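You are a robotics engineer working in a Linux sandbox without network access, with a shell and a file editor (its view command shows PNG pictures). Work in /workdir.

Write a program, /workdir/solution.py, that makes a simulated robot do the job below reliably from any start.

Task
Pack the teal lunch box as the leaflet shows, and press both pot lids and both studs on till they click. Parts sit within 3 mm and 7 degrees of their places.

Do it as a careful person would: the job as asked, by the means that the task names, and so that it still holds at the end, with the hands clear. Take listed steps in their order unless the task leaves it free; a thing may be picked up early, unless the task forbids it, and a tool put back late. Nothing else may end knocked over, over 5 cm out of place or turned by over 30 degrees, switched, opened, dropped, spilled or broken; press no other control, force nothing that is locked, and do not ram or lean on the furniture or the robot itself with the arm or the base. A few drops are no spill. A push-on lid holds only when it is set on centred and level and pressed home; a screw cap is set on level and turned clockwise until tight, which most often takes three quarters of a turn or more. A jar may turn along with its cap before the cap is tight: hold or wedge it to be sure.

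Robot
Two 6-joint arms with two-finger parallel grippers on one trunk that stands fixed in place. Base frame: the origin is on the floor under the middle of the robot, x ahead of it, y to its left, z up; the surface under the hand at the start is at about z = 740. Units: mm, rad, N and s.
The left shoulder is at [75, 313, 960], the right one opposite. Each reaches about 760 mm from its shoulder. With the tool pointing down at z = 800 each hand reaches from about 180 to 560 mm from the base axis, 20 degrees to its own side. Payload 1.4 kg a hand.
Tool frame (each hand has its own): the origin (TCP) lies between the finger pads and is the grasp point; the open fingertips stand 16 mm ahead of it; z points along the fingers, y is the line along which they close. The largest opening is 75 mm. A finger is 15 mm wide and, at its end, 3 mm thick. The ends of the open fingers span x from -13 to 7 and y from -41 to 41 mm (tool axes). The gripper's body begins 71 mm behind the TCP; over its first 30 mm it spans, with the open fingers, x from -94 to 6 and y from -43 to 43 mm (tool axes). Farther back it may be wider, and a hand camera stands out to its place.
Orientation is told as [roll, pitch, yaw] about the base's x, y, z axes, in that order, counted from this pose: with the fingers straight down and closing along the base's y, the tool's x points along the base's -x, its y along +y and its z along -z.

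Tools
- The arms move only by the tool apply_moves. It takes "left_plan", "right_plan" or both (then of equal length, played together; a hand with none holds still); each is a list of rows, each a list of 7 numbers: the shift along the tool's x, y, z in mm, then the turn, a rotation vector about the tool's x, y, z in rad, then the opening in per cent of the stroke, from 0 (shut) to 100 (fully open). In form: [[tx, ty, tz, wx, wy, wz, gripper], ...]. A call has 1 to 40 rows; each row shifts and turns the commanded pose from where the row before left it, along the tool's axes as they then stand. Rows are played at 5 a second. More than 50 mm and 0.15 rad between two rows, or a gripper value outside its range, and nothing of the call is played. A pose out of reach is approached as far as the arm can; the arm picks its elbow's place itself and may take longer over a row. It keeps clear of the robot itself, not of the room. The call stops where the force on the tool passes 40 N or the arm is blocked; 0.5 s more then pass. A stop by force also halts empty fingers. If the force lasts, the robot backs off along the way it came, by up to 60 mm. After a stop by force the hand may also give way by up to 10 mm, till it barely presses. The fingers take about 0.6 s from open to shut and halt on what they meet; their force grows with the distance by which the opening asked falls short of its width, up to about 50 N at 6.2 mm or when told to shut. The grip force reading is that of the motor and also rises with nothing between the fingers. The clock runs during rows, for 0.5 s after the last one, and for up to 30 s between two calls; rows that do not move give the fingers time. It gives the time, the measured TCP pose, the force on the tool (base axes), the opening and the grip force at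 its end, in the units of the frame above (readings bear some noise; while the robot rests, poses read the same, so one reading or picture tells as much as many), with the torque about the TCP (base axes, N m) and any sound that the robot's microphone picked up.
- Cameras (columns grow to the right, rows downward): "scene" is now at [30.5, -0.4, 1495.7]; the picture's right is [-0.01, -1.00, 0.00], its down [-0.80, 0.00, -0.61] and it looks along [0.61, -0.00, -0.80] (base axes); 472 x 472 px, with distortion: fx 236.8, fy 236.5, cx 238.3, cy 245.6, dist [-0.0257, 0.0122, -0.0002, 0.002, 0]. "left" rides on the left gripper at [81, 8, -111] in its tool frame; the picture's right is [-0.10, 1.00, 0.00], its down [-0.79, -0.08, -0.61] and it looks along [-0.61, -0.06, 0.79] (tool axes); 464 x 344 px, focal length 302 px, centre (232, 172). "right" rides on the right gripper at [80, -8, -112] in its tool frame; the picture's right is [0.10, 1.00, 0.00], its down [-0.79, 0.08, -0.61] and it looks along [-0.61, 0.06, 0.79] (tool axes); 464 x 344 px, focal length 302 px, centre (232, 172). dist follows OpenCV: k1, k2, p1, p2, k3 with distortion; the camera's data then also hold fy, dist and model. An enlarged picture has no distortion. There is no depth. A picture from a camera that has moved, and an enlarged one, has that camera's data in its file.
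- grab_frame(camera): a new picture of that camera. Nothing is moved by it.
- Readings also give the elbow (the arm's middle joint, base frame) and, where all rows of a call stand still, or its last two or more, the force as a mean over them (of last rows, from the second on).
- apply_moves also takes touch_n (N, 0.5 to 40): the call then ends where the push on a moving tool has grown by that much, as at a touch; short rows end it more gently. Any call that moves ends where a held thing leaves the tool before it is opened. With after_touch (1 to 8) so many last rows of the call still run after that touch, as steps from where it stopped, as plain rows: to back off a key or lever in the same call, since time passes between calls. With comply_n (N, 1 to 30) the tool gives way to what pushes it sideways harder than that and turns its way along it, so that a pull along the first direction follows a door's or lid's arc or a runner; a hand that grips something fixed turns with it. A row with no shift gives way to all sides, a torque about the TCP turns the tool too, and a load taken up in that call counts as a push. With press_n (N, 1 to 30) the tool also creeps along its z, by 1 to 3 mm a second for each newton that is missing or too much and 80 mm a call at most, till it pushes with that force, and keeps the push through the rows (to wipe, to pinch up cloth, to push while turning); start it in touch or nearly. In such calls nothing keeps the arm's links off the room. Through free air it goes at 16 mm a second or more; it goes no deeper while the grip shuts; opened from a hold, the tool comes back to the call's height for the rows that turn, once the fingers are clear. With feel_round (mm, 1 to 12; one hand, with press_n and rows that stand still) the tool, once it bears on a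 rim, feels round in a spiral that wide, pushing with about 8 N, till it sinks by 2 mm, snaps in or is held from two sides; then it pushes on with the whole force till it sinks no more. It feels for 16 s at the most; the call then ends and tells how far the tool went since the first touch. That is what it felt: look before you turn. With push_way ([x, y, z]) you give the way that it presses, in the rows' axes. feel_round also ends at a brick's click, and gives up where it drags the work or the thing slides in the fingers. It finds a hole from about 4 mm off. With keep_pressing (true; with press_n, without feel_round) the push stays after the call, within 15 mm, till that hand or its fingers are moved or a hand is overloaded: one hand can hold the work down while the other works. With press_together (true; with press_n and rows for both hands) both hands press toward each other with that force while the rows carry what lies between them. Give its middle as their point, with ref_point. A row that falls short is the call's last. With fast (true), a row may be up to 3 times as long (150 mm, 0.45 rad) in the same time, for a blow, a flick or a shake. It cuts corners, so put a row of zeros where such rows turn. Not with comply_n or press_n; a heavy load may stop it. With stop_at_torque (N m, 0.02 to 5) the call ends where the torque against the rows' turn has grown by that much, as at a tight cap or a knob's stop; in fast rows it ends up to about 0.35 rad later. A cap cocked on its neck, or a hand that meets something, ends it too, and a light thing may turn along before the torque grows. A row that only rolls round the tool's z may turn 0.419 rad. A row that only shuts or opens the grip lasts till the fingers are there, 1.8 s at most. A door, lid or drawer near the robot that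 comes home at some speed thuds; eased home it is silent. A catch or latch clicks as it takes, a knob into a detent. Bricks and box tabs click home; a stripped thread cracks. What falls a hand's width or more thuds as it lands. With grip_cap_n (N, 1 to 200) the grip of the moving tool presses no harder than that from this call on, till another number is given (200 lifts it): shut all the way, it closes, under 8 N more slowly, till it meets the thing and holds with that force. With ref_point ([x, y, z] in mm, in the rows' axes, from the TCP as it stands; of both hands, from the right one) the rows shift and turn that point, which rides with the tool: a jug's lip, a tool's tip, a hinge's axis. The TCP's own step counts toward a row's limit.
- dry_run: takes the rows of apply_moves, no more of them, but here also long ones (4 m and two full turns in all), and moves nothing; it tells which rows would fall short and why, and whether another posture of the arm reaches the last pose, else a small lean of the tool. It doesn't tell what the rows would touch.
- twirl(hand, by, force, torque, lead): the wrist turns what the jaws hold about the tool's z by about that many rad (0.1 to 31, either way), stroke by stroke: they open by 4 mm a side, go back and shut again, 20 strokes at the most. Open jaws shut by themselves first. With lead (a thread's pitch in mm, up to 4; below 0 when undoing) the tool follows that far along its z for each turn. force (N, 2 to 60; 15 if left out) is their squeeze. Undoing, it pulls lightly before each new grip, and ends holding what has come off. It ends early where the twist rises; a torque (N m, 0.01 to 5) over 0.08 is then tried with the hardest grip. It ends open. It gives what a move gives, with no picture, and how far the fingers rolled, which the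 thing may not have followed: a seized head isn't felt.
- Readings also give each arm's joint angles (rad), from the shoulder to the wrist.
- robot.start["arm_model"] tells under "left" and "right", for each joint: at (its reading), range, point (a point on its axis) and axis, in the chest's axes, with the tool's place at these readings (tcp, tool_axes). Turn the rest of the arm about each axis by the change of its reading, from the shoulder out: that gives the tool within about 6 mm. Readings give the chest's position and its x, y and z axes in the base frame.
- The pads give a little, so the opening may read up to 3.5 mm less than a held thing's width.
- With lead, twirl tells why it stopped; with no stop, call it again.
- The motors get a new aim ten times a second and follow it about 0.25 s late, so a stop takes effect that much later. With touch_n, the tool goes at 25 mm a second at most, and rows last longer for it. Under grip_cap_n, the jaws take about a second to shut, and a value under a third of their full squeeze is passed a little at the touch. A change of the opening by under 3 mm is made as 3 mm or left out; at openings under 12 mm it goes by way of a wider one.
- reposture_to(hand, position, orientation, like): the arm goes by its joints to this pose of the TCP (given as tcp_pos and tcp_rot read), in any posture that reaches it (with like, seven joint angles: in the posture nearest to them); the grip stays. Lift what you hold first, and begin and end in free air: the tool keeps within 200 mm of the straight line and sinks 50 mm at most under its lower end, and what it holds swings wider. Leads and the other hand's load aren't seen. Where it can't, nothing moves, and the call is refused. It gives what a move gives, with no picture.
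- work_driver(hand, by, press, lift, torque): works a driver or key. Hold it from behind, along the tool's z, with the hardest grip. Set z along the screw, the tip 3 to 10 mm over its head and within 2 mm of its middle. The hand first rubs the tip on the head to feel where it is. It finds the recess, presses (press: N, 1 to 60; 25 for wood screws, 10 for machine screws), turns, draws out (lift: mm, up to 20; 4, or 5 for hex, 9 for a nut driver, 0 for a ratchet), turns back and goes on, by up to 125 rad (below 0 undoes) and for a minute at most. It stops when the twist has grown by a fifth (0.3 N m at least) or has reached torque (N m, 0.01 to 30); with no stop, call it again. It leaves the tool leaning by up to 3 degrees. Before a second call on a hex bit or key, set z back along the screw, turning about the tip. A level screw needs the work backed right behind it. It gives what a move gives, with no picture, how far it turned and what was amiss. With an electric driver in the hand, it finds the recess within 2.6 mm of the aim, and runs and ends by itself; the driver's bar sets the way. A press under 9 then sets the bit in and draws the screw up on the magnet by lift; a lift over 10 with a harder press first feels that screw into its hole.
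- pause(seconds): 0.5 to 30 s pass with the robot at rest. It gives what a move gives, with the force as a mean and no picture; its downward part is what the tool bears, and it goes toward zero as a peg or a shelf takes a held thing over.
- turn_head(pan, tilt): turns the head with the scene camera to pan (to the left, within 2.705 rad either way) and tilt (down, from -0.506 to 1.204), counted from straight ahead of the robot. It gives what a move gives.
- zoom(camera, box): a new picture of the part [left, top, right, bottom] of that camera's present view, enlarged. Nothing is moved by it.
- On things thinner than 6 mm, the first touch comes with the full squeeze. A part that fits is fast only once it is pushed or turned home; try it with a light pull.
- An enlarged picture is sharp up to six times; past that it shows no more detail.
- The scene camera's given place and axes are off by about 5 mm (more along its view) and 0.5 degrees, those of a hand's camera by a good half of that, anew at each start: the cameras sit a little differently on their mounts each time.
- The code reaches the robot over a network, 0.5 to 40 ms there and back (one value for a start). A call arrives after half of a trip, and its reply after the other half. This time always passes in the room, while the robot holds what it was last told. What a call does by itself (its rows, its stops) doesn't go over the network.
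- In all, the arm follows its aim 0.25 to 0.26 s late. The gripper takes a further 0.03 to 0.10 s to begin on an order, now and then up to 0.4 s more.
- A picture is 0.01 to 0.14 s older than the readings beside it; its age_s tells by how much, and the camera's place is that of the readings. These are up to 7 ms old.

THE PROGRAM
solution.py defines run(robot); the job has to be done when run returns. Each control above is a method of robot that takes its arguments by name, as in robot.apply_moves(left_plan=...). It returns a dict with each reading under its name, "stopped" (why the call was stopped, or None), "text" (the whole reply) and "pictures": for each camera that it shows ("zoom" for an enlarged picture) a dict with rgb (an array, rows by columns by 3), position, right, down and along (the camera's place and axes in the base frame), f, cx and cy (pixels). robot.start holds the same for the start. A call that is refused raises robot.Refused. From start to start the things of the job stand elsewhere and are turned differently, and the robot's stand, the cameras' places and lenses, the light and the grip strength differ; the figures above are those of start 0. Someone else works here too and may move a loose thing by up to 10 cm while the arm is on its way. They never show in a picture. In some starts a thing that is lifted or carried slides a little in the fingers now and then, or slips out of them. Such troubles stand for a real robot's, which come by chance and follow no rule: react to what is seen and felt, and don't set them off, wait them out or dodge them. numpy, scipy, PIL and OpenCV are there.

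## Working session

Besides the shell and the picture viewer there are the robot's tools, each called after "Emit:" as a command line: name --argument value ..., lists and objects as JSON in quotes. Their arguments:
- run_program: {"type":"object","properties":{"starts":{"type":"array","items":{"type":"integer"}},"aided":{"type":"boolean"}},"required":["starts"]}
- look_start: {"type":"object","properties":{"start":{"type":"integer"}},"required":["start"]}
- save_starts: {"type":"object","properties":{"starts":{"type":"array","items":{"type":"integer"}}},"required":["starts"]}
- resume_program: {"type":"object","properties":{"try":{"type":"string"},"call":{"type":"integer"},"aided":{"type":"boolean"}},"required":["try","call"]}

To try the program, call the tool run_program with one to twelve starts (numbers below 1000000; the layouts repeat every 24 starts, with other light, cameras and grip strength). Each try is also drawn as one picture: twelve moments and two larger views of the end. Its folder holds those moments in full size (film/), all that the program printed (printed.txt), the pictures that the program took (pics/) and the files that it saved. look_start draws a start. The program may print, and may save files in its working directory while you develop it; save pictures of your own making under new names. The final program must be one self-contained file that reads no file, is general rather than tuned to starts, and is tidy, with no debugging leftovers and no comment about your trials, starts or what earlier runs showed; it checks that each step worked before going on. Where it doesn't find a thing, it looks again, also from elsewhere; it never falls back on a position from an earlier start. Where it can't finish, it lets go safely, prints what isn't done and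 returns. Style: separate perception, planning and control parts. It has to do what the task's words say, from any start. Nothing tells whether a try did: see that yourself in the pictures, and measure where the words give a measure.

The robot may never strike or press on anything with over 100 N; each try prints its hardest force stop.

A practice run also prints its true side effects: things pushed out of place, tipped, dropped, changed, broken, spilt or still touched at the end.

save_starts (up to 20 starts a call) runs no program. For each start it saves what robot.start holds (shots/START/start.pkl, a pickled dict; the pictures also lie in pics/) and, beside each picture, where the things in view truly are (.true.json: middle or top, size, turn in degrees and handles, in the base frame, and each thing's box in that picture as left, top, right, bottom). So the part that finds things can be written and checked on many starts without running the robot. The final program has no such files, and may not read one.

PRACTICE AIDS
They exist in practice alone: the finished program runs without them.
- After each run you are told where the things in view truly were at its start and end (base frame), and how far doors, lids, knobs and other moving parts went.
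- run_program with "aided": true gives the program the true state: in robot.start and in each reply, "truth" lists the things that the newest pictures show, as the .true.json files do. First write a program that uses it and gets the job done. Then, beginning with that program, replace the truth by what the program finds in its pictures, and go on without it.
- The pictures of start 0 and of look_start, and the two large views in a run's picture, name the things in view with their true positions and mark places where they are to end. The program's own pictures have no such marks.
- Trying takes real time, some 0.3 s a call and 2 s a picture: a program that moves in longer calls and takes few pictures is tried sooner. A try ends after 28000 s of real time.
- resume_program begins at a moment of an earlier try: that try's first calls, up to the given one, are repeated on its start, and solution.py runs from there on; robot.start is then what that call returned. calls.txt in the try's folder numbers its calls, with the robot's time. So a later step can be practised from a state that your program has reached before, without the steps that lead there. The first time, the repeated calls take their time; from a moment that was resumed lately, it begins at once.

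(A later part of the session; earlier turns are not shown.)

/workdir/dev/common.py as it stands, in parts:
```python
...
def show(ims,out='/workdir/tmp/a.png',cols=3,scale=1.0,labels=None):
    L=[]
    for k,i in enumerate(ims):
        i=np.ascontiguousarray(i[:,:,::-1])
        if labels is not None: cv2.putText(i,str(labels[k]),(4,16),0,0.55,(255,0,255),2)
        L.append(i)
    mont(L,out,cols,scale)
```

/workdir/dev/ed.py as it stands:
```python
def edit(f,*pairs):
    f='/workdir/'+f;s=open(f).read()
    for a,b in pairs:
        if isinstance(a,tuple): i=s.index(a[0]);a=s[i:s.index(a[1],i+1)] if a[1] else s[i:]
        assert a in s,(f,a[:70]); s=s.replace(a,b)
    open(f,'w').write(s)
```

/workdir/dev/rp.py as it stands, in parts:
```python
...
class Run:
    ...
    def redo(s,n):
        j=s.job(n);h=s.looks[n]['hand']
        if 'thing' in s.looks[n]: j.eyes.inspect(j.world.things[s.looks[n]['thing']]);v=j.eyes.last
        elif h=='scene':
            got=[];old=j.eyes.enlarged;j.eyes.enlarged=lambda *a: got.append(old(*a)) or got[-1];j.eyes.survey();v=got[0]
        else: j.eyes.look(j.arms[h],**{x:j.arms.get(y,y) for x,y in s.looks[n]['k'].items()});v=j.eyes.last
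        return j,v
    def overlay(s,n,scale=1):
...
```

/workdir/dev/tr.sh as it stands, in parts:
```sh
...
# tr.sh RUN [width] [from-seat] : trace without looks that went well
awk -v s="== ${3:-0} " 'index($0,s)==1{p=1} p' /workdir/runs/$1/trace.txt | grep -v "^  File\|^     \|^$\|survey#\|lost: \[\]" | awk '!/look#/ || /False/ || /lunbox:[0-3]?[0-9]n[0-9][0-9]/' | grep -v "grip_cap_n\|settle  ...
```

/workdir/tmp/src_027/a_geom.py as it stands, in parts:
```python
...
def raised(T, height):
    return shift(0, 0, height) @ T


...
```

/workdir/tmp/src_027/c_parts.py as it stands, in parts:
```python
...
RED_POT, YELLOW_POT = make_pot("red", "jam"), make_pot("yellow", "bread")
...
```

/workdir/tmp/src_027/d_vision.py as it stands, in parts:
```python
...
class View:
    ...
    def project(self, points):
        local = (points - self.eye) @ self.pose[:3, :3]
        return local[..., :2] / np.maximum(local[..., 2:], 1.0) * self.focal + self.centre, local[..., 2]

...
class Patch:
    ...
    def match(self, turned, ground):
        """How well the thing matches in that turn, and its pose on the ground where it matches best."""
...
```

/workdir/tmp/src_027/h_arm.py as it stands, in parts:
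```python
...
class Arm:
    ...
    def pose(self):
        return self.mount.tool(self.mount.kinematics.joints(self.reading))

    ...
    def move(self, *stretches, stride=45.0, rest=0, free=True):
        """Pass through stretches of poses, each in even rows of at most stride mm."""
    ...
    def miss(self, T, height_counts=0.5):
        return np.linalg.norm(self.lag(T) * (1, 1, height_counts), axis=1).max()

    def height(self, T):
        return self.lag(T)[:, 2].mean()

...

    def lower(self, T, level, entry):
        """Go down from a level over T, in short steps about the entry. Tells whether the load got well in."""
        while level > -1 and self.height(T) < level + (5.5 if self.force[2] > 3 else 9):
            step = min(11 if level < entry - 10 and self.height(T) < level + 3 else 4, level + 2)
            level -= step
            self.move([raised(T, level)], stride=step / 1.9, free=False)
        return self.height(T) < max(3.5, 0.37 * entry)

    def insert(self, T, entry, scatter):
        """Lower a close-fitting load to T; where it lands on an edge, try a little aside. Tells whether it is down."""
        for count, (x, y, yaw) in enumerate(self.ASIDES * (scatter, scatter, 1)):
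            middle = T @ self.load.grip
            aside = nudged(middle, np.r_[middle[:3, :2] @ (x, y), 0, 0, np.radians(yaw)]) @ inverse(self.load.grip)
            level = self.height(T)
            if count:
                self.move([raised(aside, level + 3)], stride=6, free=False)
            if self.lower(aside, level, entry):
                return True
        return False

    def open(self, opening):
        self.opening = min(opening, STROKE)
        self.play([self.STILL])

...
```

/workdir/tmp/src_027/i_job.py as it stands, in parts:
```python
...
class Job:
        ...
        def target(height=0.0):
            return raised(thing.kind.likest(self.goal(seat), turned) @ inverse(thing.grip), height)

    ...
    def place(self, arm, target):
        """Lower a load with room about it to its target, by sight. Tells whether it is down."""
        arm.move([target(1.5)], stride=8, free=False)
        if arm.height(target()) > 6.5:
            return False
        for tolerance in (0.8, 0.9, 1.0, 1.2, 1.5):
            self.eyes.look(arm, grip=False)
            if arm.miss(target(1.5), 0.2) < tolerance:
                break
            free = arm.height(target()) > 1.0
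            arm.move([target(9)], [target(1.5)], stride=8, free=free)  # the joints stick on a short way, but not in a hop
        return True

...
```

Emit:
run_program --starts '[12,13,14,15]' --aided true

```text
start 12: the program ran to its end; ended at 768 s after 645 calls; force stops 0; side effects: none; picture: runs/027_start12/film.png
truly, at the start (base frame, mm): teal lunch box middle [507.0, 9.0, 765.0], turned -93.0 degrees; ice pack middle [698.0, 308.0, 749.0], turned 74.0 degrees; divider middle [550.0, 216.0, 775.0], turned -94.0 degrees; divider middle [585.0, 213.0, 775.0], turned -94.0 degrees; divider middle [620.0, 210.0, 775.0], turned -94.0 degrees; ham sandwich middle [250.0, 258.0, 763.0], turned -86.0 degrees; ham sandwich middle [457.0, 352.0, 773.0], turned 72.0 degrees; cheese block middle [316.0, 137.0, 762.0], turned -125.0 degrees; flapjack middle [461.0, 215.0, 771.0], turned -94.0 degrees; cucumber chunk middle [453.0, 476.0, 772.0], turned -1.0 degrees; red pot middle [558.0, 376.0, 771.0], turned -94.0 degrees; yellow pot middle [552.0, 294.0, 771.0], turned -94.0 degrees; clear lunch box lid middle [567.0, -306.0, 778.0], turned -90.0 degrees; red pot lid middle [454.0, -190.0, 756.0], turned -90.0 degrees; yellow pot lid middle [364.0, -370.0, 746.0], turned 89.0 degrees; press stud middle [359.0, -454.0, 750.0], turned 140.0 degrees
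truly, at the end (base frame, mm): teal lunch box middle [508.0, 10.0, 765.0], turned -92.0 degrees; ice pack middle [509.0, 43.0, 769.0], turned 178.0 degrees; divider middle [511.0, 84.0, 769.0], turned -92.0 degrees; divider middle [532.0, 0.0, 769.0], turned -93.0 degrees; divider middle [484.0, 2.0, 769.0], turned -92.0 degrees; ham sandwich middle [548.0, 82.0, 767.0], turned -3.0 degrees; ham sandwich middle [475.0, 84.0, 767.0], turned -92.0 degrees; cheese block middle [461.0, 2.0, 766.0], turned -92.0 degrees; flapjack middle [557.0, -1.0, 765.0], turned -92.0 degrees; cucumber chunk middle [507.0, 1.0, 766.0], turned 53.0 degrees; red pot middle [470.0, -63.0, 765.0], turned -121.0 degrees; yellow pot middle [541.0, -66.0, 765.0], turned -62.0 degrees; clear lunch box lid middle [508.0, 9.0, 802.0], turned -92.0 degrees; red pot lid middle [470.0, -63.0, 783.0], turned 75.0 degrees; yellow pot lid middle [541.0, -66.0, 783.0], turned 162.0 degrees; press stud middle [503.0, -112.0, 788.0], turned -169.0 degrees
Trying again: the lunch box is not where it was

start 13: the program ran to its end; ended at 652 s after 544 calls; force stops 0; side effects: none; picture: runs/027_start13/film.png
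truly, at the start (base frame, mm): teal lunch box middle [462.0, 57.0, 765.0], turned -92.0 degrees; ice pack middle [461.0, 513.0, 775.0], turned -120.0 degrees; divider middle [496.0, 265.0, 775.0], turned -90.0 degrees; divider middle [531.0, 265.0, 775.0], turned -90.0 degrees; divider middle [566.0, 265.0, 775.0], turned -90.0 degrees; ham sandwich middle [217.0, 398.0, 763.0], turned -5.0 degrees; ham sandwich middle [266.0, 211.0, 763.0], turned -169.0 degrees; cheese block middle [318.0, 127.0, 762.0], turned -31.0 degrees; flapjack middle [408.0, 257.0, 771.0], turned -90.0 degrees; cucumber chunk middle [640.0, 394.0, 762.0], turned 116.0 degrees; red pot middle [347.0, 560.0, 761.0], turned -168.0 degrees; yellow pot middle [492.0, 343.0, 771.0], turned -90.0 degrees; clear lunch box lid middle [516.0, -253.0, 778.0], turned -90.0 degrees; red pot lid middle [402.0, -138.0, 756.0], turned -90.0 degrees; yellow pot lid middle [211.0, -138.0, 746.0], turned 20.0 degrees; press stud middle [294.0, -156.0, 750.0], turned -172.0 degrees
truly, at the end (base frame, mm): teal lunch box middle [462.0, 57.0, 765.0], turned -92.0 degrees; ice pack middle [462.0, 90.0, 769.0], turned 178.0 degrees; divider middle [465.0, 131.0, 769.0], turned -92.0 degrees; divider middle [486.0, 48.0, 769.0], turned -92.0 degrees; divider middle [438.0, 49.0, 769.0], turned -92.0 degrees; ham sandwich middle [428.0, 134.0, 767.0], turned 88.0 degrees; ham sandwich middle [501.0, 130.0, 767.0], turned -2.0 degrees; cheese block middle [415.0, 50.0, 766.0], turned -92.0 degrees; flapjack middle [510.0, 47.0, 765.0], turned -92.0 degrees; cucumber chunk middle [461.0, 48.0, 766.0], turned 128.0 degrees; red pot middle [424.0, -15.0, 765.0], turned 112.0 degrees; yellow pot middle [495.0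, -18.0, 765.0], turned -51.0 degrees; clear lunch box lid middle [462.0, 57.0, 802.0], turned -92.0 degrees; red pot lid middle [424.0, -15.0, 783.0], turned 104.0 degrees; yellow pot lid middle [495.0, -18.0, 783.0], turned -10.0 degrees; press stud middle [466.0, 179.0, 788.0], turned -147.0 degrees

start 14: the program ran to its end; ended at 682 s after 584 calls; force stops 0; side effects: none; picture: runs/027_start14/film.png
truly, at the start (base frame, mm): teal lunch box middle [515.0, 12.0, 765.0], turned -90.0 degrees; ice pack middle [690.0, 380.0, 765.0], turned 85.0 degrees; divider middle [546.0, 215.0, 775.0], turned -90.0 degrees; divider middle [581.0, 215.0, 775.0], turned -90.0 degrees; divider middle [616.0, 215.0, 775.0], turned -90.0 degrees; ham sandwich middle [263.0, 62.0, 763.0], turned -173.0 degrees; ham sandwich middle [418.0, 389.0, 773.0], turned 108.0 degrees; cheese block middle [540.0, 510.0, 762.0], turned -81.0 degrees; flapjack middle [458.0, 207.0, 771.0], turned -90.0 degrees; cucumber chunk middle [361.0, 177.0, 762.0], turned 19.0 degrees; red pot middle [560.0, 404.0, 771.0], turned 148.0 degrees; yellow pot middle [542.0, 293.0, 771.0], turned -90.0 degrees; clear lunch box lid middle [566.0, -303.0, 778.0], turned -90.0 degrees; red pot lid middle [452.0, -188.0, 756.0], turned -90.0 degrees; yellow pot lid middle [444.0, -300.0, 756.0], turned -90.0 degrees; press stud middle [325.0, -484.0, 750.0], turned -85.0 degrees
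truly, at the end (base frame, mm): teal lunch box middle [513.0, 17.0, 765.0], turned -89.0 degrees; ice pack middle [513.0, 49.0, 769.0], turned 0.0 degrees; divider middle [512.0, 92.0, 769.0], turned -90.0 degrees; divider middle [489.0, 7.0, 769.0], turned -90.0 degrees; divider middle [537.0, 8.0, 769.0], turned -90.0 degrees; ham sandwich middle [550.0, 92.0, 767.0], turned -89.0 degrees; ham sandwich middle [475.0, 89.0, 767.0], turned 91.0 degrees; cheese block middle [465.0, 8.0, 766.0], turned -89.0 degrees; flapjack middle [559.0, 9.0, 765.0], turned 91.0 degrees; cucumber chunk middle [514.0, 8.0, 766.0], turned 62.0 degrees; red pot middle [478.0, -57.0, 765.0], turned 13.0 degrees; yellow pot middle [549.0, -58.0, 765.0], turned -52.0 degrees; clear lunch box lid middle [513.0, 17.0, 802.0], turned -90.0 degrees; red pot lid middle [478.0, -57.0, 783.0], turned 35.0 degrees; yellow pot lid middle [549.0, -58.0, 783.0], turned -30.0 degrees; press stud middle [514.0, -105.0, 788.0], turned -116.0 degrees
Trying again: no flapjack is found that can be taken
Trying again: no flapjack is found that can be taken

start 15: the program ran to its end; ended at 1153 s after 938 calls; force stops 0; side effects: none; picture: runs/027_start15/film.png
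truly, at the start (base frame, mm): teal lunch box middle [465.0, 62.0, 765.0], turned -90.0 degrees; ice pack middle [568.0, 437.0, 775.0], turned -90.0 degrees; divider middle [496.0, 265.0, 775.0], turned -90.0 degrees; divider middle [531.0, 265.0, 775.0], turned -90.0 degrees; divider middle [566.0, 265.0, 775.0], turned -90.0 degrees; ham sandwich middle [263.0, 167.0, 763.0], turned 19.0 degrees; ham sandwich middle [620.0, 305.0, 769.0], turned 167.0 degrees; cheese block middle [370.0, 395.0, 772.0], turned 34.0 degrees; flapjack middle [408.0, 257.0, 771.0], turned -90.0 degrees; cucumber chunk middle [460.0, 496.0, 772.0], turned 170.0 degrees; red pot middle [367.0, 495.0, 771.0], turned -154.0 degrees; yellow pot middle [492.0, 343.0, 771.0], turned -90.0 degrees; clear lunch box lid middle [518.0, -249.0, 778.0], turned -87.0 degrees; red pot lid middle [397.0, -141.0, 756.0], turned -87.0 degrees; yellow pot lid middle [402.0, -221.0, 756.0], turned -87.0 degrees; press stud middle [453.0, -446.0, 750.0], turned 14.0 degrees
truly, at the end (base frame, mm): teal lunch box middle [466.0, 64.0, 765.0], turned -90.0 degrees; ice pack middle [466.0, 96.0, 769.0], turned 180.0 degrees; divider middle [467.0, 138.0, 769.0], turned -90.0 degrees; divider middle [490.0, 55.0, 769.0], turned -91.0 degrees; divider middle [443.0, 55.0, 769.0], turned -90.0 degrees; ham sandwich middle [504.0, 137.0, 767.0], turned 0.0 degrees; ham sandwich middle [429.0, 139.0, 767.0], turned 180.0 degrees; cheese block middle [417.0, 54.0, 766.0], turned -90.0 degrees; flapjack middle [514.0, 54.0, 765.0], turned -90.0 degrees; cucumber chunk middle [466.0, 54.0, 766.0], turned -130.0 degrees; red pot middle [326.0, 489.0, 766.0], turned -90.0 degrees; yellow pot middle [502.0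, -11.0, 765.0], turned -69.0 degrees; clear lunch box lid middle [467.0, 64.0, 802.0], turned -90.0 degrees; red pot lid middle [433.0, -11.0, 762.0], turned 128.0 degrees; yellow pot lid middle [502.0, -11.0, 783.0], turned -59.0 degrees; press stud middle [466.0, -58.0, 788.0], turned -177.0 degrees
Trying again: the left arm was stopped: stopped in row 6 (left hand): the held thing left the tool; the commanded pose is now the measured one
Trying again: the left arm was stopped: stopped in row 5 (left hand): the held thing left the tool; the commanded pose is now the measured one
Trying again: no red pot is found that can be taken
Trying again: no red pot is found that can be taken
Trying again: no red pot is found that can be taken
Trying again: no red pot is found that can be taken
Trying again: no red pot is found that can be taken
Trying again: no red pot is found that can be taken
GAVE UP red pot
Trying again: no red pot lid is found that can be taken
GAVE UP red pot lid
Trying again: the lunch box is not where it was
```

```bash
cd /workdir; cp -r src tmp/src_027; dev/sum.sh 027_start1{2,3,4,5} | sed 's/{search[^}]*}//g; s/{SCOUT[^}]*}//g'
```

```text
#### 027_start12
  ## 0 divider @34: l w60 L13 X X ok(0.6,0.8) ## 1 divider @69: l w60 L27 X OFF(-0.5,6.7,a1.6) ## 1 divider @99: l w60 L32 ok(-0.2,0.1) ## 2 divider @127: l w60 L28 X X X X X X X insFAIL X OFF(-0.5,6.9) ## 2 divider @186: l w60 L22 ok(-0.2,-0.1) ## 3 ice pack @212: l w50 L45 s0/-28 VIA slid#225[-9.1,0.3,11.4,0.5,1.3,-0.9] {stopover [300. -19. 747.] HANDOVER w15 cost11.0} ## 3 ice pack @240: ok(-1.2,-0.5) ## 4 sandwich @262: l w52 L15 ok(1.3,-0.9) ## 5 sandwich @286: l w52 L7 ok(1.8,0.7) ## 6 cheese @311: l w48 L15  ok(0.4,0.5) ## 7 cucumber @341: l w35 L22  ok(-1.2,-0.1,z0.7,a2.4) ## 8 flapjack @364: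 l w48 L30  ok(-0.7,0.9) ## 9 red pot @400: l w52 L22 ok(0.8,0.4) ## 10 yellow pot @426: l w52 L30  ## 10 yellow pot @428: l w52 L30 ok(-0.6,-0.1) ## 11 red pot lid @455: r w58 L0 NOSNAP 8 13 16 22 26 27 34 1 ok(0.0,-0.1) ## 11 red pot lid @490: r w58 L1 snapF12 ok(-0.2,-0.7) ## 12 yellow pot lid @515: r w58 L23 snapF17 ok(0.4,0.5) ## review: | fla [-0.7  0.9] | cuc [-1.2 -0.2] | san0 [ 1.4 -0.8] | san1 [1.8 0.8] | che [0.3 0.4] ## 13 clear lid @546: r w69 L30 {TROUBLE the lunch box is not where it was} {RECOVERED clelid held} ## 13 clear lid @571: ok(-0.6,-0.7) ## 14 stud @587: l w20 L22  snapF28 snapF-2 ok(0.3,0.6) ## 15 stud @617: r w20 L0  snapF16 ok(0.2,-0.1) {time 767.7 cpu 83}
#### 027_start13
  ## 0 divider @33: l w60 L6 X X X X X X X insFAIL X X X X ok(-0.9,0.4) ## 1 divider @99: l w60 L15 ok(-0.7,0.8) ## 2 divider @128: l w60 L20 X X X X ok(-0.5,0.1) ## 3 ice pack @167: l w15 L8 ok(-0.6,-0.9) ## 4 sandwich @192: l w52 L0 ok(0.1,0.1) ## 5 sandwich @221: l w52 L22 ok(-1.5,0.2) ## 6 cheese @249: l w48 L7  ok(-0.4,0.6) ## 7 cucumber @276: l w35 L38 ok(0.3,-0.8) ## 8 flapjack @311: l w48 L23  ok(-1.1,0.7) ## 9 red pot @336: l w52 L1 ok(-0.7,-0.2) ## 10 yellow pot @362: l w52 L22 ok(-0.5,0.6) ## 11 red pot lid @387: r w58 L0 snapF14 ok(0.0,-0.5) ## 12 yellow pot lid @415: r w58 L30 snapF14 ok(-0.2,-0.5) ## review: | fla [-1.2  0.6] | cuc [ 0.3 -0.8] | san0 [-0.   0.2] | san1 [-1.8  0.4] | che [-0.6  0.7] ## 13 clear lid @445: r w13 L30 X X X X X ok(0.2,-1.2) ## 14 stud @483: l w20 L7  snapF16 ok(-0.3,0.0) ## 15 stud @513: r w20 L0   ## 15 stud @517: r w20 L0  snapF17 ok(0.8,0.3) {time 651.8 cpu 71}
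#### 027_start14
  ## 0 divider @34: l w60 L14 X X ok(-0.1,0.8) ## 1 divider @71: l w60 L29 ok(-0.6,0.5) ## 2 divider @100: l w60 L21 ok(0.2,0.6) ## 3 ice pack @126: l w15 L38 s24/0 ## 3 ice pack @151: l w15 L15 ok(1.5,-0.8) ## 4 sandwich @177: l w52 L22 ok(-0.6,0.9) ## 5 sandwich @205: l w52 L1 ok(1.2,-0.6) ## 6 cheese @229: l w48 L15  ok(-0.7,-0.2) ## 7 cucumber @256: l w35 L22 ok(-1.0,0.0) ## 8 flapjack @287: l w48 L30  OFF(-1.4,-1.7) ## 8 flapjack @312: {TROUBLE no flapjack is found that can be taken} ## 8 flapjack @322: l w48 L38 s-4/0  ## 9 red pot @324: l w52 L22 ok(-0.4,-0.4) ## 10 yellow pot @350: l w52 L37 ok(-0.6,0.2) ## 11 red pot lid @378: r w58 L0 snapF12 ok(-0.1,-0.2) ## 12 yellow pot lid @408: r w58 L23 snapF12 ok(1.3,0.2) ## review: | fla [-1.4 -1.7] | cuc [-1.2  0.1] | san0 [-0.9  0.9] | san1 [ 0.9 -0.6] | che [-0.8 -0.2] ## 8 flapjack @436: {TROUBLE no flapjack is found that can be taken} ## 8 flapjack @446: r w48 L30 s-4/0  slid#456[-5.1,-0.3,-1.8,1.8,-4.2,-0.4] ## 8 flapjack @465: l w48 L30  ok(-0.8,-1.9) ## 13 clear lid @490: r w69 L30 X ok(0.1,-0.1) ## 14 stud @523: l w20 L0  snapF18 ok(-0.1,0.4) ## 15 stud @554: r w20 L0  snapF20 ok(0.4,-0.1) {time 681.9 cpu 83}
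#### 027_start15
  ## 0 divider @34: l w60 L6 ok(-0.7,0.2) ## 1 divider @61: l w60 L15 X X X X X X X insFAIL X OFF(0.6,6.8) ## 1 divider @117: l w60 L15 ok(0.3,0.6) ## 2 divider @148: l w60 L21 ok(-0.3,0.8) ## 3 ice pack @177: l w15 L22 s4/0 ok(1.6,-0.8) ## 4 sandwich @206: l w52 L7 ok(0.8,1.0) ## 5 sandwich @234: l w52 L27 {TROUBLE the left arm was stopped: stopped in row 6 (left hand): the held thing left the tool; the commanded pose is now the measured one}  {RECOVERED san1 [601. 258. 771.] 31 ERR[ 4.3  3.1 -5.5] tilt 31/30} ## 5 sandwich @255: l w52 L26 ok(-0.7,-0.3) ## 6 cheese @283: l w48 L7  ok(0.6,-1.6) ## 7 cucumber @312: l w35 L15  ok(0.0,-0.1) ## 8 flapjack @339: l w48 L15  ok(-0.1,-0.5) ## 9 red pot @359: l w52 L0 {TROUBLE the left arm was stopped: stopped in row 5 (left hand): the held thing left the tool; the commanded pose is now the measured one}  {lost: ['redpot'] 3.5s} {RECOVERED redpot None [([326.0, 489.0, 766.0], 90)]} ## 9 red pot @382:  {lost: ['redpot'] 3.5s}               {TROUBLE no red pot is found that can be taken}  {lost: ['redpot'] 3.2s} ## 9 red pot @428:  {lost: ['redpot'] 3.3s}               {TROUBLE no red pot is found that can be taken}  {lost: ['redpot'] 3.6s} ## 9 red pot @474:  {lost: ['redpot'] 3.5s}               {TROUBLE no red pot is found that can be taken}  {lost: ['redpot'] 4.0s} ## 9 red pot @520:  {lost: ['redpot'] 3.3s}               {TROUBLE no red pot is found that can be taken}  {lost: ['redpot'] 3.2s} ## 9 red pot @566:  {lost: ['redpot'] 3.6s}               {TROUBLE no red pot is found that can be taken}  {lost: ['redpot'] 3.6s} ## 9 red pot @612:  {lost: ['redpot'] 3.7s}               {TROUBLE no red pot is found that can be taken} {GIVE UP red pot} ## 10 yellow pot @648: l w52 L22  ## 10 yellow pot @650: l w52 L21 ok(-0.5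,-0.0) ## 11 red pot lid @677: r w58 L0 NOSNAP 1 1 2 4 6 16 23 28 29 38 -2 OFF(-2.1,-9.9) ## 11 red pot lid @712: r w58 L1  ## 11 red pot lid @714: l w58 L16 NOSNAP 1 -0 1 -0 4 9 18 23 29 30 -2 OFF(1.0,-5.8) ## 11 red pot lid @749: l w58 L0  ## 11 red pot lid @751: r w58 L7 NOSNAP 2 1 1 3 4 14 23 27 30 -2 OFF(-1.2,-10.5) ## 11 red pot lid @789: l w58 L8  ## 11 red pot lid @791: {TROUBLE no red pot lid is found that can be taken} {GIVE UP red pot lid} ## 12 yellow pot lid @792: r w58 L23 snapF13 ok(1.1,0.6) ## review: | fla [-0.1 -0.4] | cuc [ 0.1 -0. ] | san0 [0.7 1.2] | san1 [-0.8 -0.2] | che [ 0.5 -1.5] ## 13 clear lid @821: r w69 L30 X X ok(-0.3,0.2) ## 14 stud @852: r w20 L0 VIA  ## 14 stud @869: l w20 L0  snapF14 ok(-0.2,0.1) ## 15 stud @895: r w20 L30  {TROUBLE the lunch box is not where it was}  {lost: ['redpot', 'redpotlid'] 9.8s} {RECOVERED stu1 held} ## 15 stud @918: snapF15 ok(0.3,0.3) {time 1153.3 cpu 222}
```

```bash
cd /workdir; grep -n -A14 "^== 9 red pot @359" runs/027_start15/trace.txt | cut -c1-260; grep -n -A12 "^== 5 sandwich @234" runs/027_start15/trace.txt | cut -c1-260
```

```text
156:== 9 red pot @359 t=434.9
157-  take redpot left at [367. 493. 771.] w52 lean0 skew0/0 cost0.4 
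158-  look#361 l cam1.2/0.2 fooboa:92 redpot:53
159-   #366 445.1s {'grip_cap_n': 15.0} w 50.5 g 12.3 F [-0.9, 0.2, 0.9]  
160-  look#370 l held[True 57/57 [ 3.   0.   3.1 -0.1 -0.1  0. ]] cam0.2/0.1 fooboa:93 ERR[-0.6  1.3  4.1] tilt 1/0
161-   #371 450.4s {} w 24.3 g 0.1 F [-1.3, 0.6, 0.1] STOP stopped in row 5 (left hand): the held thing left the tool; the commanded pose is now the measured one 
162-  TROUBLE the left arm was stopped: stopped in row 5 (left hand): the held thing left the tool; the commanded pose is now the measured one
163-  survey#375 cam0.1/0.0 lunbox:62 fooboa:78 lidboa:73d8 clelid:89 yelpot:75d2 redpotlid:94 yelpotlid:88 stu0:86 stu1:86
164-   search [('redpot', None)]
165-   lost: ['redpot'] 3.5s
166-  RECOVERED redpot None [([326.0, 489.0, 766.0], 90)]
167-== 9 red pot @382 t=455.1
168-  survey#383 cam0.0/0.0 lunbox:62 fooboa:78 lidboa:74 clelid:90 yelpot:75 redpotlid:94 yelpotlid:87 stu0:86 stu1:86
169-   search [('redpot', None)]
170-   lost: ['redpot'] 3.5s
85:== 5 sandwich @234 t=273.7
86-  take san1 left at [622. 305. 769.] w52 lean27 skew0/0 cost2.7 
87-  look#236 l cam0.7/0.0 fooboa:70 san1:88
88-   #239 282.4s {'grip_cap_n': 3.5} w 51.7 g 2.0 F [-5.6, -0.1, 0.8]  
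89-  look#243 l held[True 77 [-1.4 -0.  -2.1  0.6  1.4  0.4]] cam0.2/0.1 fooboa:81 ERR[0.3 0.7 2.5] tilt 12/11
90-   #244 287.8s {} w 22.4 g 0.1 F [-0.8, 0.0, 1.4] STOP stopped in row 6 (left hand): the held thing left the tool; the commanded pose is now the measured one 
91-  TROUBLE the left arm was stopped: stopped in row 6 (left hand): the held thing left the tool; the commanded pose is now the measured one
92-  survey#248 cam0.0/0.0 lunbox:72 fooboa:73d3 lidboa:71 clelid:89 redpot:64 yelpot:73 redpotlid:95 yelpotlid:87 fla:79 cuc:80 che:95 stu0:87 stu1:86
93-   search [('san1', array([601., 258., 771.]))]
94-   lost: [] 12.9s
95-  RECOVERED san1 [601. 258. 771.] 31 ERR[ 4.3  3.1 -5.5] tilt 31/30 
96-== 5 sandwich @255 t=292.8
97-  take san1 left at [601. 258. 771.] w52 lean26 skew0/0 cost3.5 
```

View /workdir/runs/027_start15/film.png

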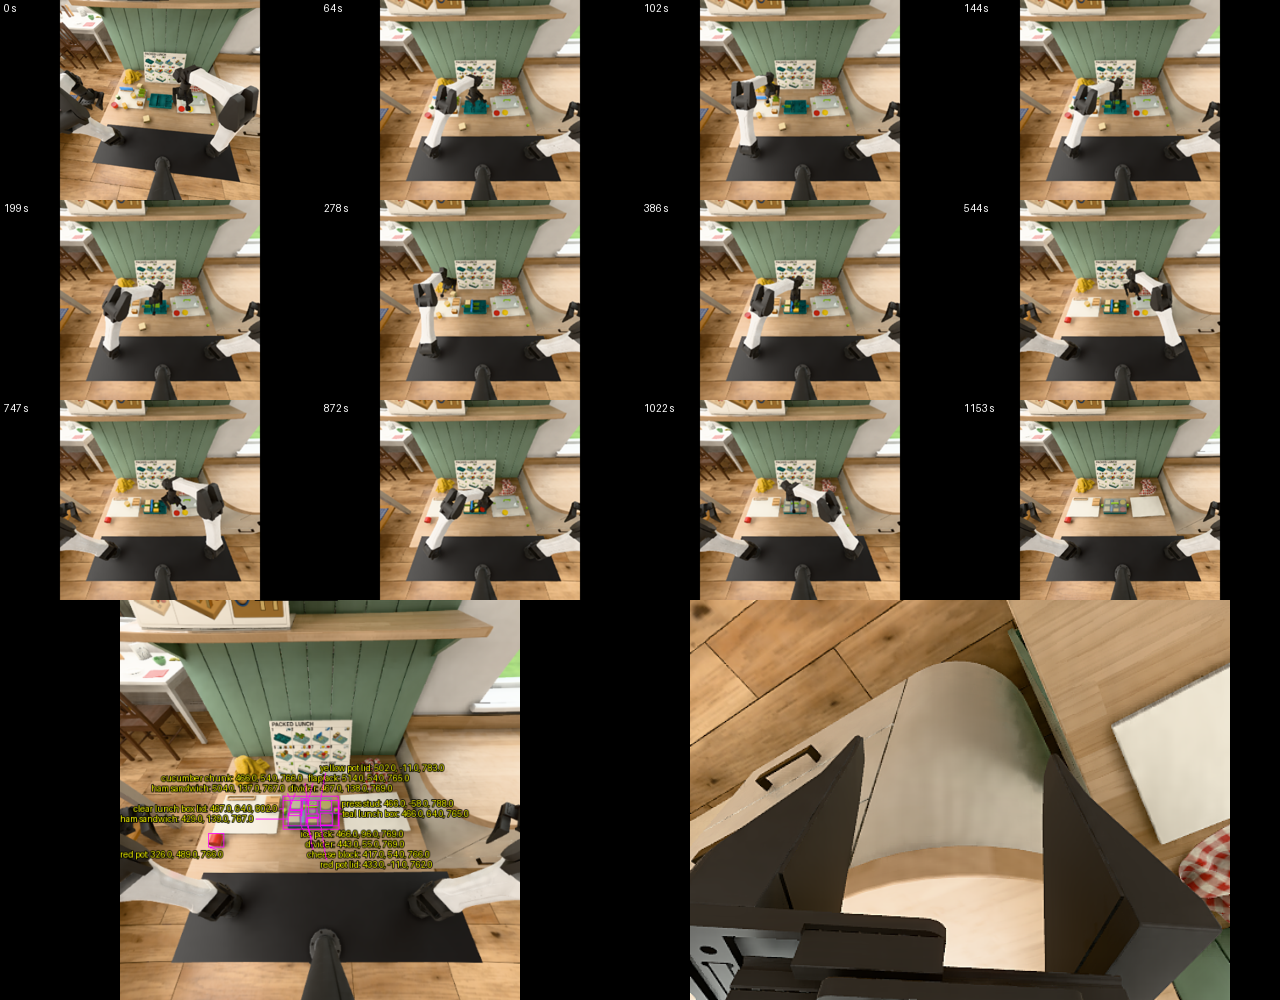

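```bash
cd /workdir; for r in "12 1 divider @69" "12 2 divider @127" "13 0 divider @33" "15 1 divider @61"; do set -- $r; echo "--- $r"; awk -v p="== $2 $3 $4" 'index($0,p)==1{f=1;next} /^==/{f=0} f' runs/027_start$1/trace.txt | cut -c1-330 | sed 's/cam[0-9.\/]* //'; done
```

```text
--- 12 1 divider @69
  take div1 left at [590. 215. 775.] w60 lean27 skew0/0 cost1.3 
  look#71 l fooboa:70d2 yelpot:82 div1:86 div0:79d2 icepac:89
   #76 105.8s {'grip_cap_n': 25.0} w 59.8 g 22.1 F [1.1, -0.1, 1.6]  
  look#80 l held[True 91 [-0.2 -0.1 -1.1  0.2  0.7 -0.3]] fooboa:76 yelpot:86 icepac:90 ERR[1.7 0.1 0.3] tilt 4/3
  look#82 l held[True 89 [ 0.2 -0.1 -0.2  0.   0.2 -0.1]] lunbox:77 lidboa:81 fooboa:38n13 ERR[ 0.7 -0.8  0. ] tilt 0/1
  look#85 l held[True 81 [ 0.  -0.  -0.2 -0.   0.1 -0. ]] lunbox:75 lidboa:72 fooboa:36n11 ERR[ 0.6 -0.9  0.1] tilt 0/1
   insert 31>30.2(1.1,1.3)F1 27>27.6(2.3,1.3)F4 23>26.8(2.8,1.1)F7 19>26.2(3.1,1.8)F12 X 29>29.6(4.8,0.3)F0 22>25.2(5.0,-0.2)F8 18>19.2(6.3,-1.0)F1 7>8.6(6.1,-1.6)F1 -2>0.4(6.3,-1.7)F6 -> True
  inspect#99 lunbox:89 div1:78d2 ERR[ 0.2 -0.7 -0.1] tilt 2/2
  sits False [-0.5  6.7  0.1  1.6 -0.   0.5]
--- 12 2 divider @127
  take div0 left at [625. 211. 775.] w60 lean28 skew0/0 cost1.3 
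  look#129 l fooboa:78 div0:80 icepac:90
   #133 168.0s {'grip_cap_n': 25.0} w 59.8 g 21.1 F [4.6, -0.4, 2.1]  
  look#137 l held[True 84 [-1.4  0.  -2.4 -0.1  0.6 -0.2]] fooboa:75 icepac:91 ERR[ 1.8 -1.1  1.4] tilt 4/3
  look#139 l held[True 94 [ 0.4  0.  -0.8 -0.1 -0.  -0.1]] lunbox:76 lidboa:50 fooboa:48n24 ERR[-0.1 -0.3  1. ] tilt 0/1
  look#142 l held[True 95 [ 0.3  0.  -0.4 -0.  -0.2 -0. ]] lunbox:76 lidboa:49n32 fooboa:44n23 ERR[-0.4  0.1  0.7] tilt 0/1
   insert 33>34.1(1.5,0.8)F2 29>30.5(1.3,1.3)F1 25>27.4(2.3,0.8)F2 21>26.1(2.4,-0.0)F9 17>25.1(3.5,-0.0)F12 X 28>28.6(3.1,0.5)F-0 21>26.0(3.8,0.1)F10 17>24.9(4.6,0.4)F15 X 28>27.4(4.4,-0.4)F-0 21>26.1(4.0,0.0)F6 17>25.2(4.5,0.7)F14 X 28>28.8(3.2,1.5)F-0 21>26.1(4.1,0.8)F7 17>25.0(4.2,0.9)F14 X 28>27.5(4.1,-0.2)F-0 21>26.4(3.5,-0
  look#167 l held[True 95 [ 0.5  0.  -0.7 -0.1  0.8 -0. ]] lunbox:77 fooboa:46n24 lidboa:54 ERR[-1.3  0.4  1.4] tilt 1/1
   settle x3 miss 1.3/1.5
   insert 30>32.5(-0.2,-0.1)F0 26>29.0(0.6,-0.1)F1 22>26.4(2.0,-0.9)F6 18>25.4(3.1,0.2)F7 X 28>29.6(2.8,0.3)F0 21>26.3(3.3,-0.0)F5 17>23.8(4.3,0.3)F2 13>18.9(4.5,-0.1)F1 9>12.7(4.7,0.1)F0 5>10.1(4.9,0.0)F1 1>6.2(4.7,-0.3)F2 -2>2.0(4.6,-0.4)F1 -> True
  inspect#186 lunbox:87 div0:83d3 ERR[ 0.5 -0.2 -0. ] tilt 0/0
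  sits False [-0.5  6.9  0.1 -0.4 -0.   0.3]
--- 13 0 divider @33
  take div0 left at [501. 264. 775.] w60 lean6 skew0/0 cost0.9 
  look#35 l lunbox:78 fooboa:71 div0:86 yelpot:41n133 div1:72 div2:85 cuc:76
   #40 76.2s {'grip_cap_n': 25.0} w 59.8 g 20.6 F [0.9, 0.0, 1.2]  
  look#44 l held[True 90 [-0.2  0.2 -0.3 -0.3  0.4 -0. ]] lunbox:77 fooboa:71 yelpot:45n133 div1:77 div2:85 cuc:77 ERR[0.2 0.6 0.3] tilt 3/3
  look#46 l held[True 92 [ 0.2  0.1 -0.1 -0.1 -0.  -0.3]] lunbox:80 fooboa:52d2 div1:82 div2:89d2 lidboa:75 ERR[-0.7 -0.3  1.2] tilt 1/1
  look#49 l held[True 93 [ 0.1  0.1 -0.3 -0.1  0.1 -0.1]] lunbox:83 fooboa:54 div1:78 div2:88 ERR[-1.2 -0.1  0.6] tilt 0/1
   insert 33>31.1(0.9,0.6)F-0 29>29.0(1.5,0.5)F-0 25>27.2(1.2,-0.1)F4 21>26.3(1.1,0.4)F11 X 30>29.7(3.1,-0.9)F0 22>26.3(2.2,-0.7)F11 19>25.6(1.7,-0.7)F15 X 29>27.5(2.4,-0.2)F3 22>26.7(2.3,0.1)F9 18>25.5(2.1,0.2)F14 X 29>28.8(2.6,0.6)F0 22>26.4(2.6,0.7)F11 18>25.7(2.5,0.7)F16 X 29>28.4(1.9,-1.5)F0 22>26.6(0.7,-0.8)F9 18>25.8(0.3,
  look#73 l held[True 93 [ 0.1  0.  -0.3 -0.   0.1 -0.1]] lunbox:83 fooboa:54 div1:76 div2:88 ERR[-1.2  0.6  1.3] tilt 0/1
   settle x4 miss 0.4/1.5
   insert 31>32.4(-1.2,0.2)F1 27>29.6(-0.6,-0.4)F2 23>27.0(-0.1,-0.6)F7 19>26.3(-0.4,-0.3)F9 X 29>29.4(2.1,-1.2)F-0 22>26.9(0.7,-1.6)F9 18>25.9(0.5,-1.2)F15 X 29>28.0(0.4,-0.5)F-0 22>26.9(0.2,0.2)F10 18>26.2(0.2,0.1)F14 X 29>29.0(0.9,0.4)F-1 22>26.7(0.6,0.7)F10 18>26.3(0.5,0.8)F13 X 29>29.0(-0.4,-1.2)F-0 22>23.9(-2.9,-1.6)F1 18>
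  inspect#99 lunbox:85 lidboa:88d2 san0:67 che:96 fooboa:72 div0:87d3 fla:74 div1:60 div2:84 ERR[ 1.2  0.4 -0. ] tilt 0/0
  sits True [-0.9  0.4  0.1 -0.3 -0.1  0.2]
--- 15 1 divider @61
  take div1 left at [531. 262. 775.] w60 lean15 skew0/0 cost1.0 
  look#63 l lunbox:74 fooboa:76 div1:66 yelpot:55 div2:78 icepac:57 san1:66
   #67 104.0s {'grip_cap_n': 25.0} w 59.7 g 22.8 F [1.4, -0.9, 1.1]  
  look#71 l held[True 92 [-0.9 -0.4 -2.3  0.8  2.9  0.2]] fooboa:80 yelpot:55d2 icepac:60 san1:71d2 ERR[-0.4  0.   1.8] tilt 3/3
  look#73 l held[True 87 [ 0.2 -0.  -0.2  0.1  0.4  0.1]] lunbox:78d2 lidboa:78d3 fooboa:41n18 ERR[-0.1 -0.6  0. ] tilt 0/0
  look#76 l held[True 94 [ 0.3  0.1 -0.5 -0.2 -0.1 -0.1]] lunbox:76 lidboa:73 fooboa:38n16 ERR[-0.8 -0.   1.2] tilt 0/0
   insert 33>35.5(1.7,-0.0)F1 29>31.5(1.1,0.8)F2 25>27.9(1.4,0.2)F1 21>26.5(1.6,0.5)F9 17>25.6(1.5,0.7)F13 X 29>29.4(2.7,0.8)F-0 22>25.8(1.7,0.5)F9 18>24.9(2.0,1.2)F14 X 28>27.6(2.4,1.2)F2 21>26.2(2.2,1.0)F9 17>25.2(1.8,1.0)F12 X 28>28.7(3.2,1.1)F-0 21>26.3(2.8,0.7)F9 17>25.1(2.7,1.3)F14 X 28>28.0(1.0,0.0)F0 21>25.8(0.7,0.1)F10 
  look#101 l held[True 91 [ 0.4  0.3 -0.7 -0.5  0.1 -0. ]] lunbox:76 lidboa:76d2 fooboa:14n19 ERR[-2.2  0.6  2. ] tilt 1/0
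   settle x3 miss 1.4/1.5
   insert 29>30.4(0.8,0.1)F0 25>27.4(1.1,-0.5)F2 21>26.1(0.6,-0.3)F10 17>24.9(1.1,0.4)F12 X 28>27.6(4.2,-1.3)F0 21>21.9(4.3,-0.7)F-0 17>18.2(4.3,-1.1)F-1 6>8.3(3.6,-1.8)F1 -2>0.6(3.9,-1.5)F3 -> True
  inspect#117 lunbox:85d2 lidboa:91d5 san0:75 fooboa:73 div1:81d3 div2:81 ERR[-0.1 -0.1 -0. ] tilt 0/0
  sits False [ 0.6  6.8  0.1 -0.2  0.1 -0.2]
```

```bash
cd /workdir/dev; cat > pk.py <<'E'
import re,glob,sys,numpy as np,collections
np.set_printoptions(precision=1,suppress=True)
S=collections.defaultdict(list);C=collections.defaultdict(list);N=collections.defaultdict(list)
for f in sorted(sum((glob.glob(f'/workdir/runs/{p}/trace.txt') for p in sys.argv[1:]),[])):
    seat=None
    for l in open(f):
        m=re.match(r'== (\d+) ([a-z ]+) @',l)
        if m: seat=m[2].replace('red ','').replace('yellow ','')
        if l.startswith('   insert'):
            pecks=l.split(' X');N[seat].append(len(pecks) if 'True' in l[-8:] else 9)
            for k,p in enumerate(pecks):
                st=np.array(re.findall(r'(-?\d+)>(-?[\d.]+)\((-?[\d.]+),(-?[\d.]+)\)F(-?\d+)',p),float)
                if len(st)<2: continue
                S[seat,min(k,2)].append(st[0,2:4])
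                if seat=='divider':
                    i=np.argmin(np.abs(st[:,1]-28.5));C[k==len(pecks)-1].append(st[i,2:4])
for k,v in sorted(S.items()): print(k,len(v),np.mean(v,0),np.std(v,0))
for k,v in N.items(): print(k,np.bincount(v)[1:])
for k,v in C.items(): print('divider ok' if k else 'divider miss',np.histogram(np.array(v)[:,0],np.arange(-4.5,5))[0],np.histogram(np.array(v)[:,1],np.arange(-4.5,5))[0])
E
python3 pk.py '02[1347]*'
```

```text
('clear lid', 0) 16 [0.4 0. ] [0.7 0.7]
('clear lid', 1) 10 [1. 1.] [1.2 0.9]
('clear lid', 2) 21 [ 2.4 -0.3] [1.5 1. ]
('divider', 0) 49 [0.1 0.2] [0.7 0.7]
('divider', 1) 13 [ 3.1 -0.4] [0.9 0.9]
('divider', 2) 28 [ 2.7 -0.2] [1.5 0.7]
('ice pack', 0) 15 [-0.1  0.2] [0.6 0.5]
('ice pack', 1) 2 [ 1.9 -0.9] [0.7 0.8]
('ice pack', 2) 5 [ 3.7 -1. ] [0.5 0.8]
('pot', 0) 27 [-0.2  0.2] [0.7 0.6]
('pot lid', 0) 31 [-0.1 -0.2] [0.6 0.6]
('stud', 0) 32 [ 0.  -0.2] [0.7 0.6]
('stud', 1) 3 [0.3 1.9] [0.6 0.7]
('stud', 2) 15 [-1.1 -0.3] [1.2 2.2]
divider [36  5  2  0  2  0  0  0  4]
ice pack [13  1  0  0  0  0  0  0  1]
pot [27]
pot lid [31]
clear lid [6 3 3 0 0 2 0 0 2]
stud [29  0  0  0  0  0  0  0  3]
divider ok [ 0  0  1  1 20 17  0  2  3] [ 0  0  0 11 24  8  2  0  0]
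divider miss [ 0  0  0  3  2  8 13  9  9] [ 0  0  1 10 22 11  1  0  0]
```

```bash
cd /workdir; python3 - <<'E'
exec(open('dev/ed.py').read())
edit('src/h_arm.py',
("""            if count:
                self.move([raised(aside, level + 3)], stride=6, free=False)
""","""            for hops in range(2 * (count > 0)):
                if not hops or self.miss(raised(aside, level), 0.0) > 1.3:
                    self.hop(raised(aside, level + 4))
"""),
("    def lower(self, T, level, entry):",'''    def hop(self, T, free=True):
        """Come down on a near pose from above: the joints stick on a short way, and after they have borne a push."""
        self.move([raised(T, 9)], [T], stride=8, free=free)

    def lower(self, T, level, entry):'''))
edit('src/i_job.py',(("            free = arm.height(target()) > 1.0\n","        return True\n\n    def let_go"),"            arm.hop(target(1.5), free=arm.height(target()) > 1.0)\n"))
E
grep -h -A2 "take ...pot " runs/027_start1[2-5]/trace.txt | grep look | cut -c1-150; cd dev; export OMP_NUM_THREADS=1;python3 - <<'E'
from rp import *
ims=[]
for name,n,k in (('027_start15',361,8),('027_start15',370,8),('027_start12',428,10),('027_start15',650,10),('027_start15',375,8),('027_start13',338,8)):
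    R=Run(name);j,v=R.redo(n);im=R.overlay(n,2)
    t=[t for t in j.world.things if t.kind is (RED_POT if k==8 else YELLOW_POT)][0]
    P=np.array([326,489,766.]) if n==375 else t.pose[:3,3] if t.grip is None else (j.arms['left'].pose@t.grip)[:3,3]
    u,w=np.int32(v.project(P)[0]*2);im=cv2.copyMakeBorder(im,200,200,200,200,0);ims.append(im[w:w+400,u:u+400])
show(ims,cols=3)
E
```

```text
  look#402 l cam0.3/0.1 fooboa:74 redpot:69 yelpot:77
  look#428 l cam1.2/0.3 fooboa:85d2 yelpot:46n115
  look#430 l cam1.0/0.2 lunbox:65 fooboa:78 yelpot:64
  look#338 l cam1.1/0.2 redpot:83 fooboa:88
  look#364 l cam0.9/0.6 lunbox:65 fooboa:78 yelpot:70
  look#326 l cam1.1/0.3 fooboa:91 redpot:56
  look#352 l cam0.7/0.5 lunbox:62 fooboa:86 yelpot:66
  look#361 l cam1.2/0.2 fooboa:92 redpot:53
  look#650 l cam0.2/0.2 fooboa:82 yelpot:42n122
  look#652 l cam0.7/0.1 lunbox:52 fooboa:77 yelpot:70d3
```

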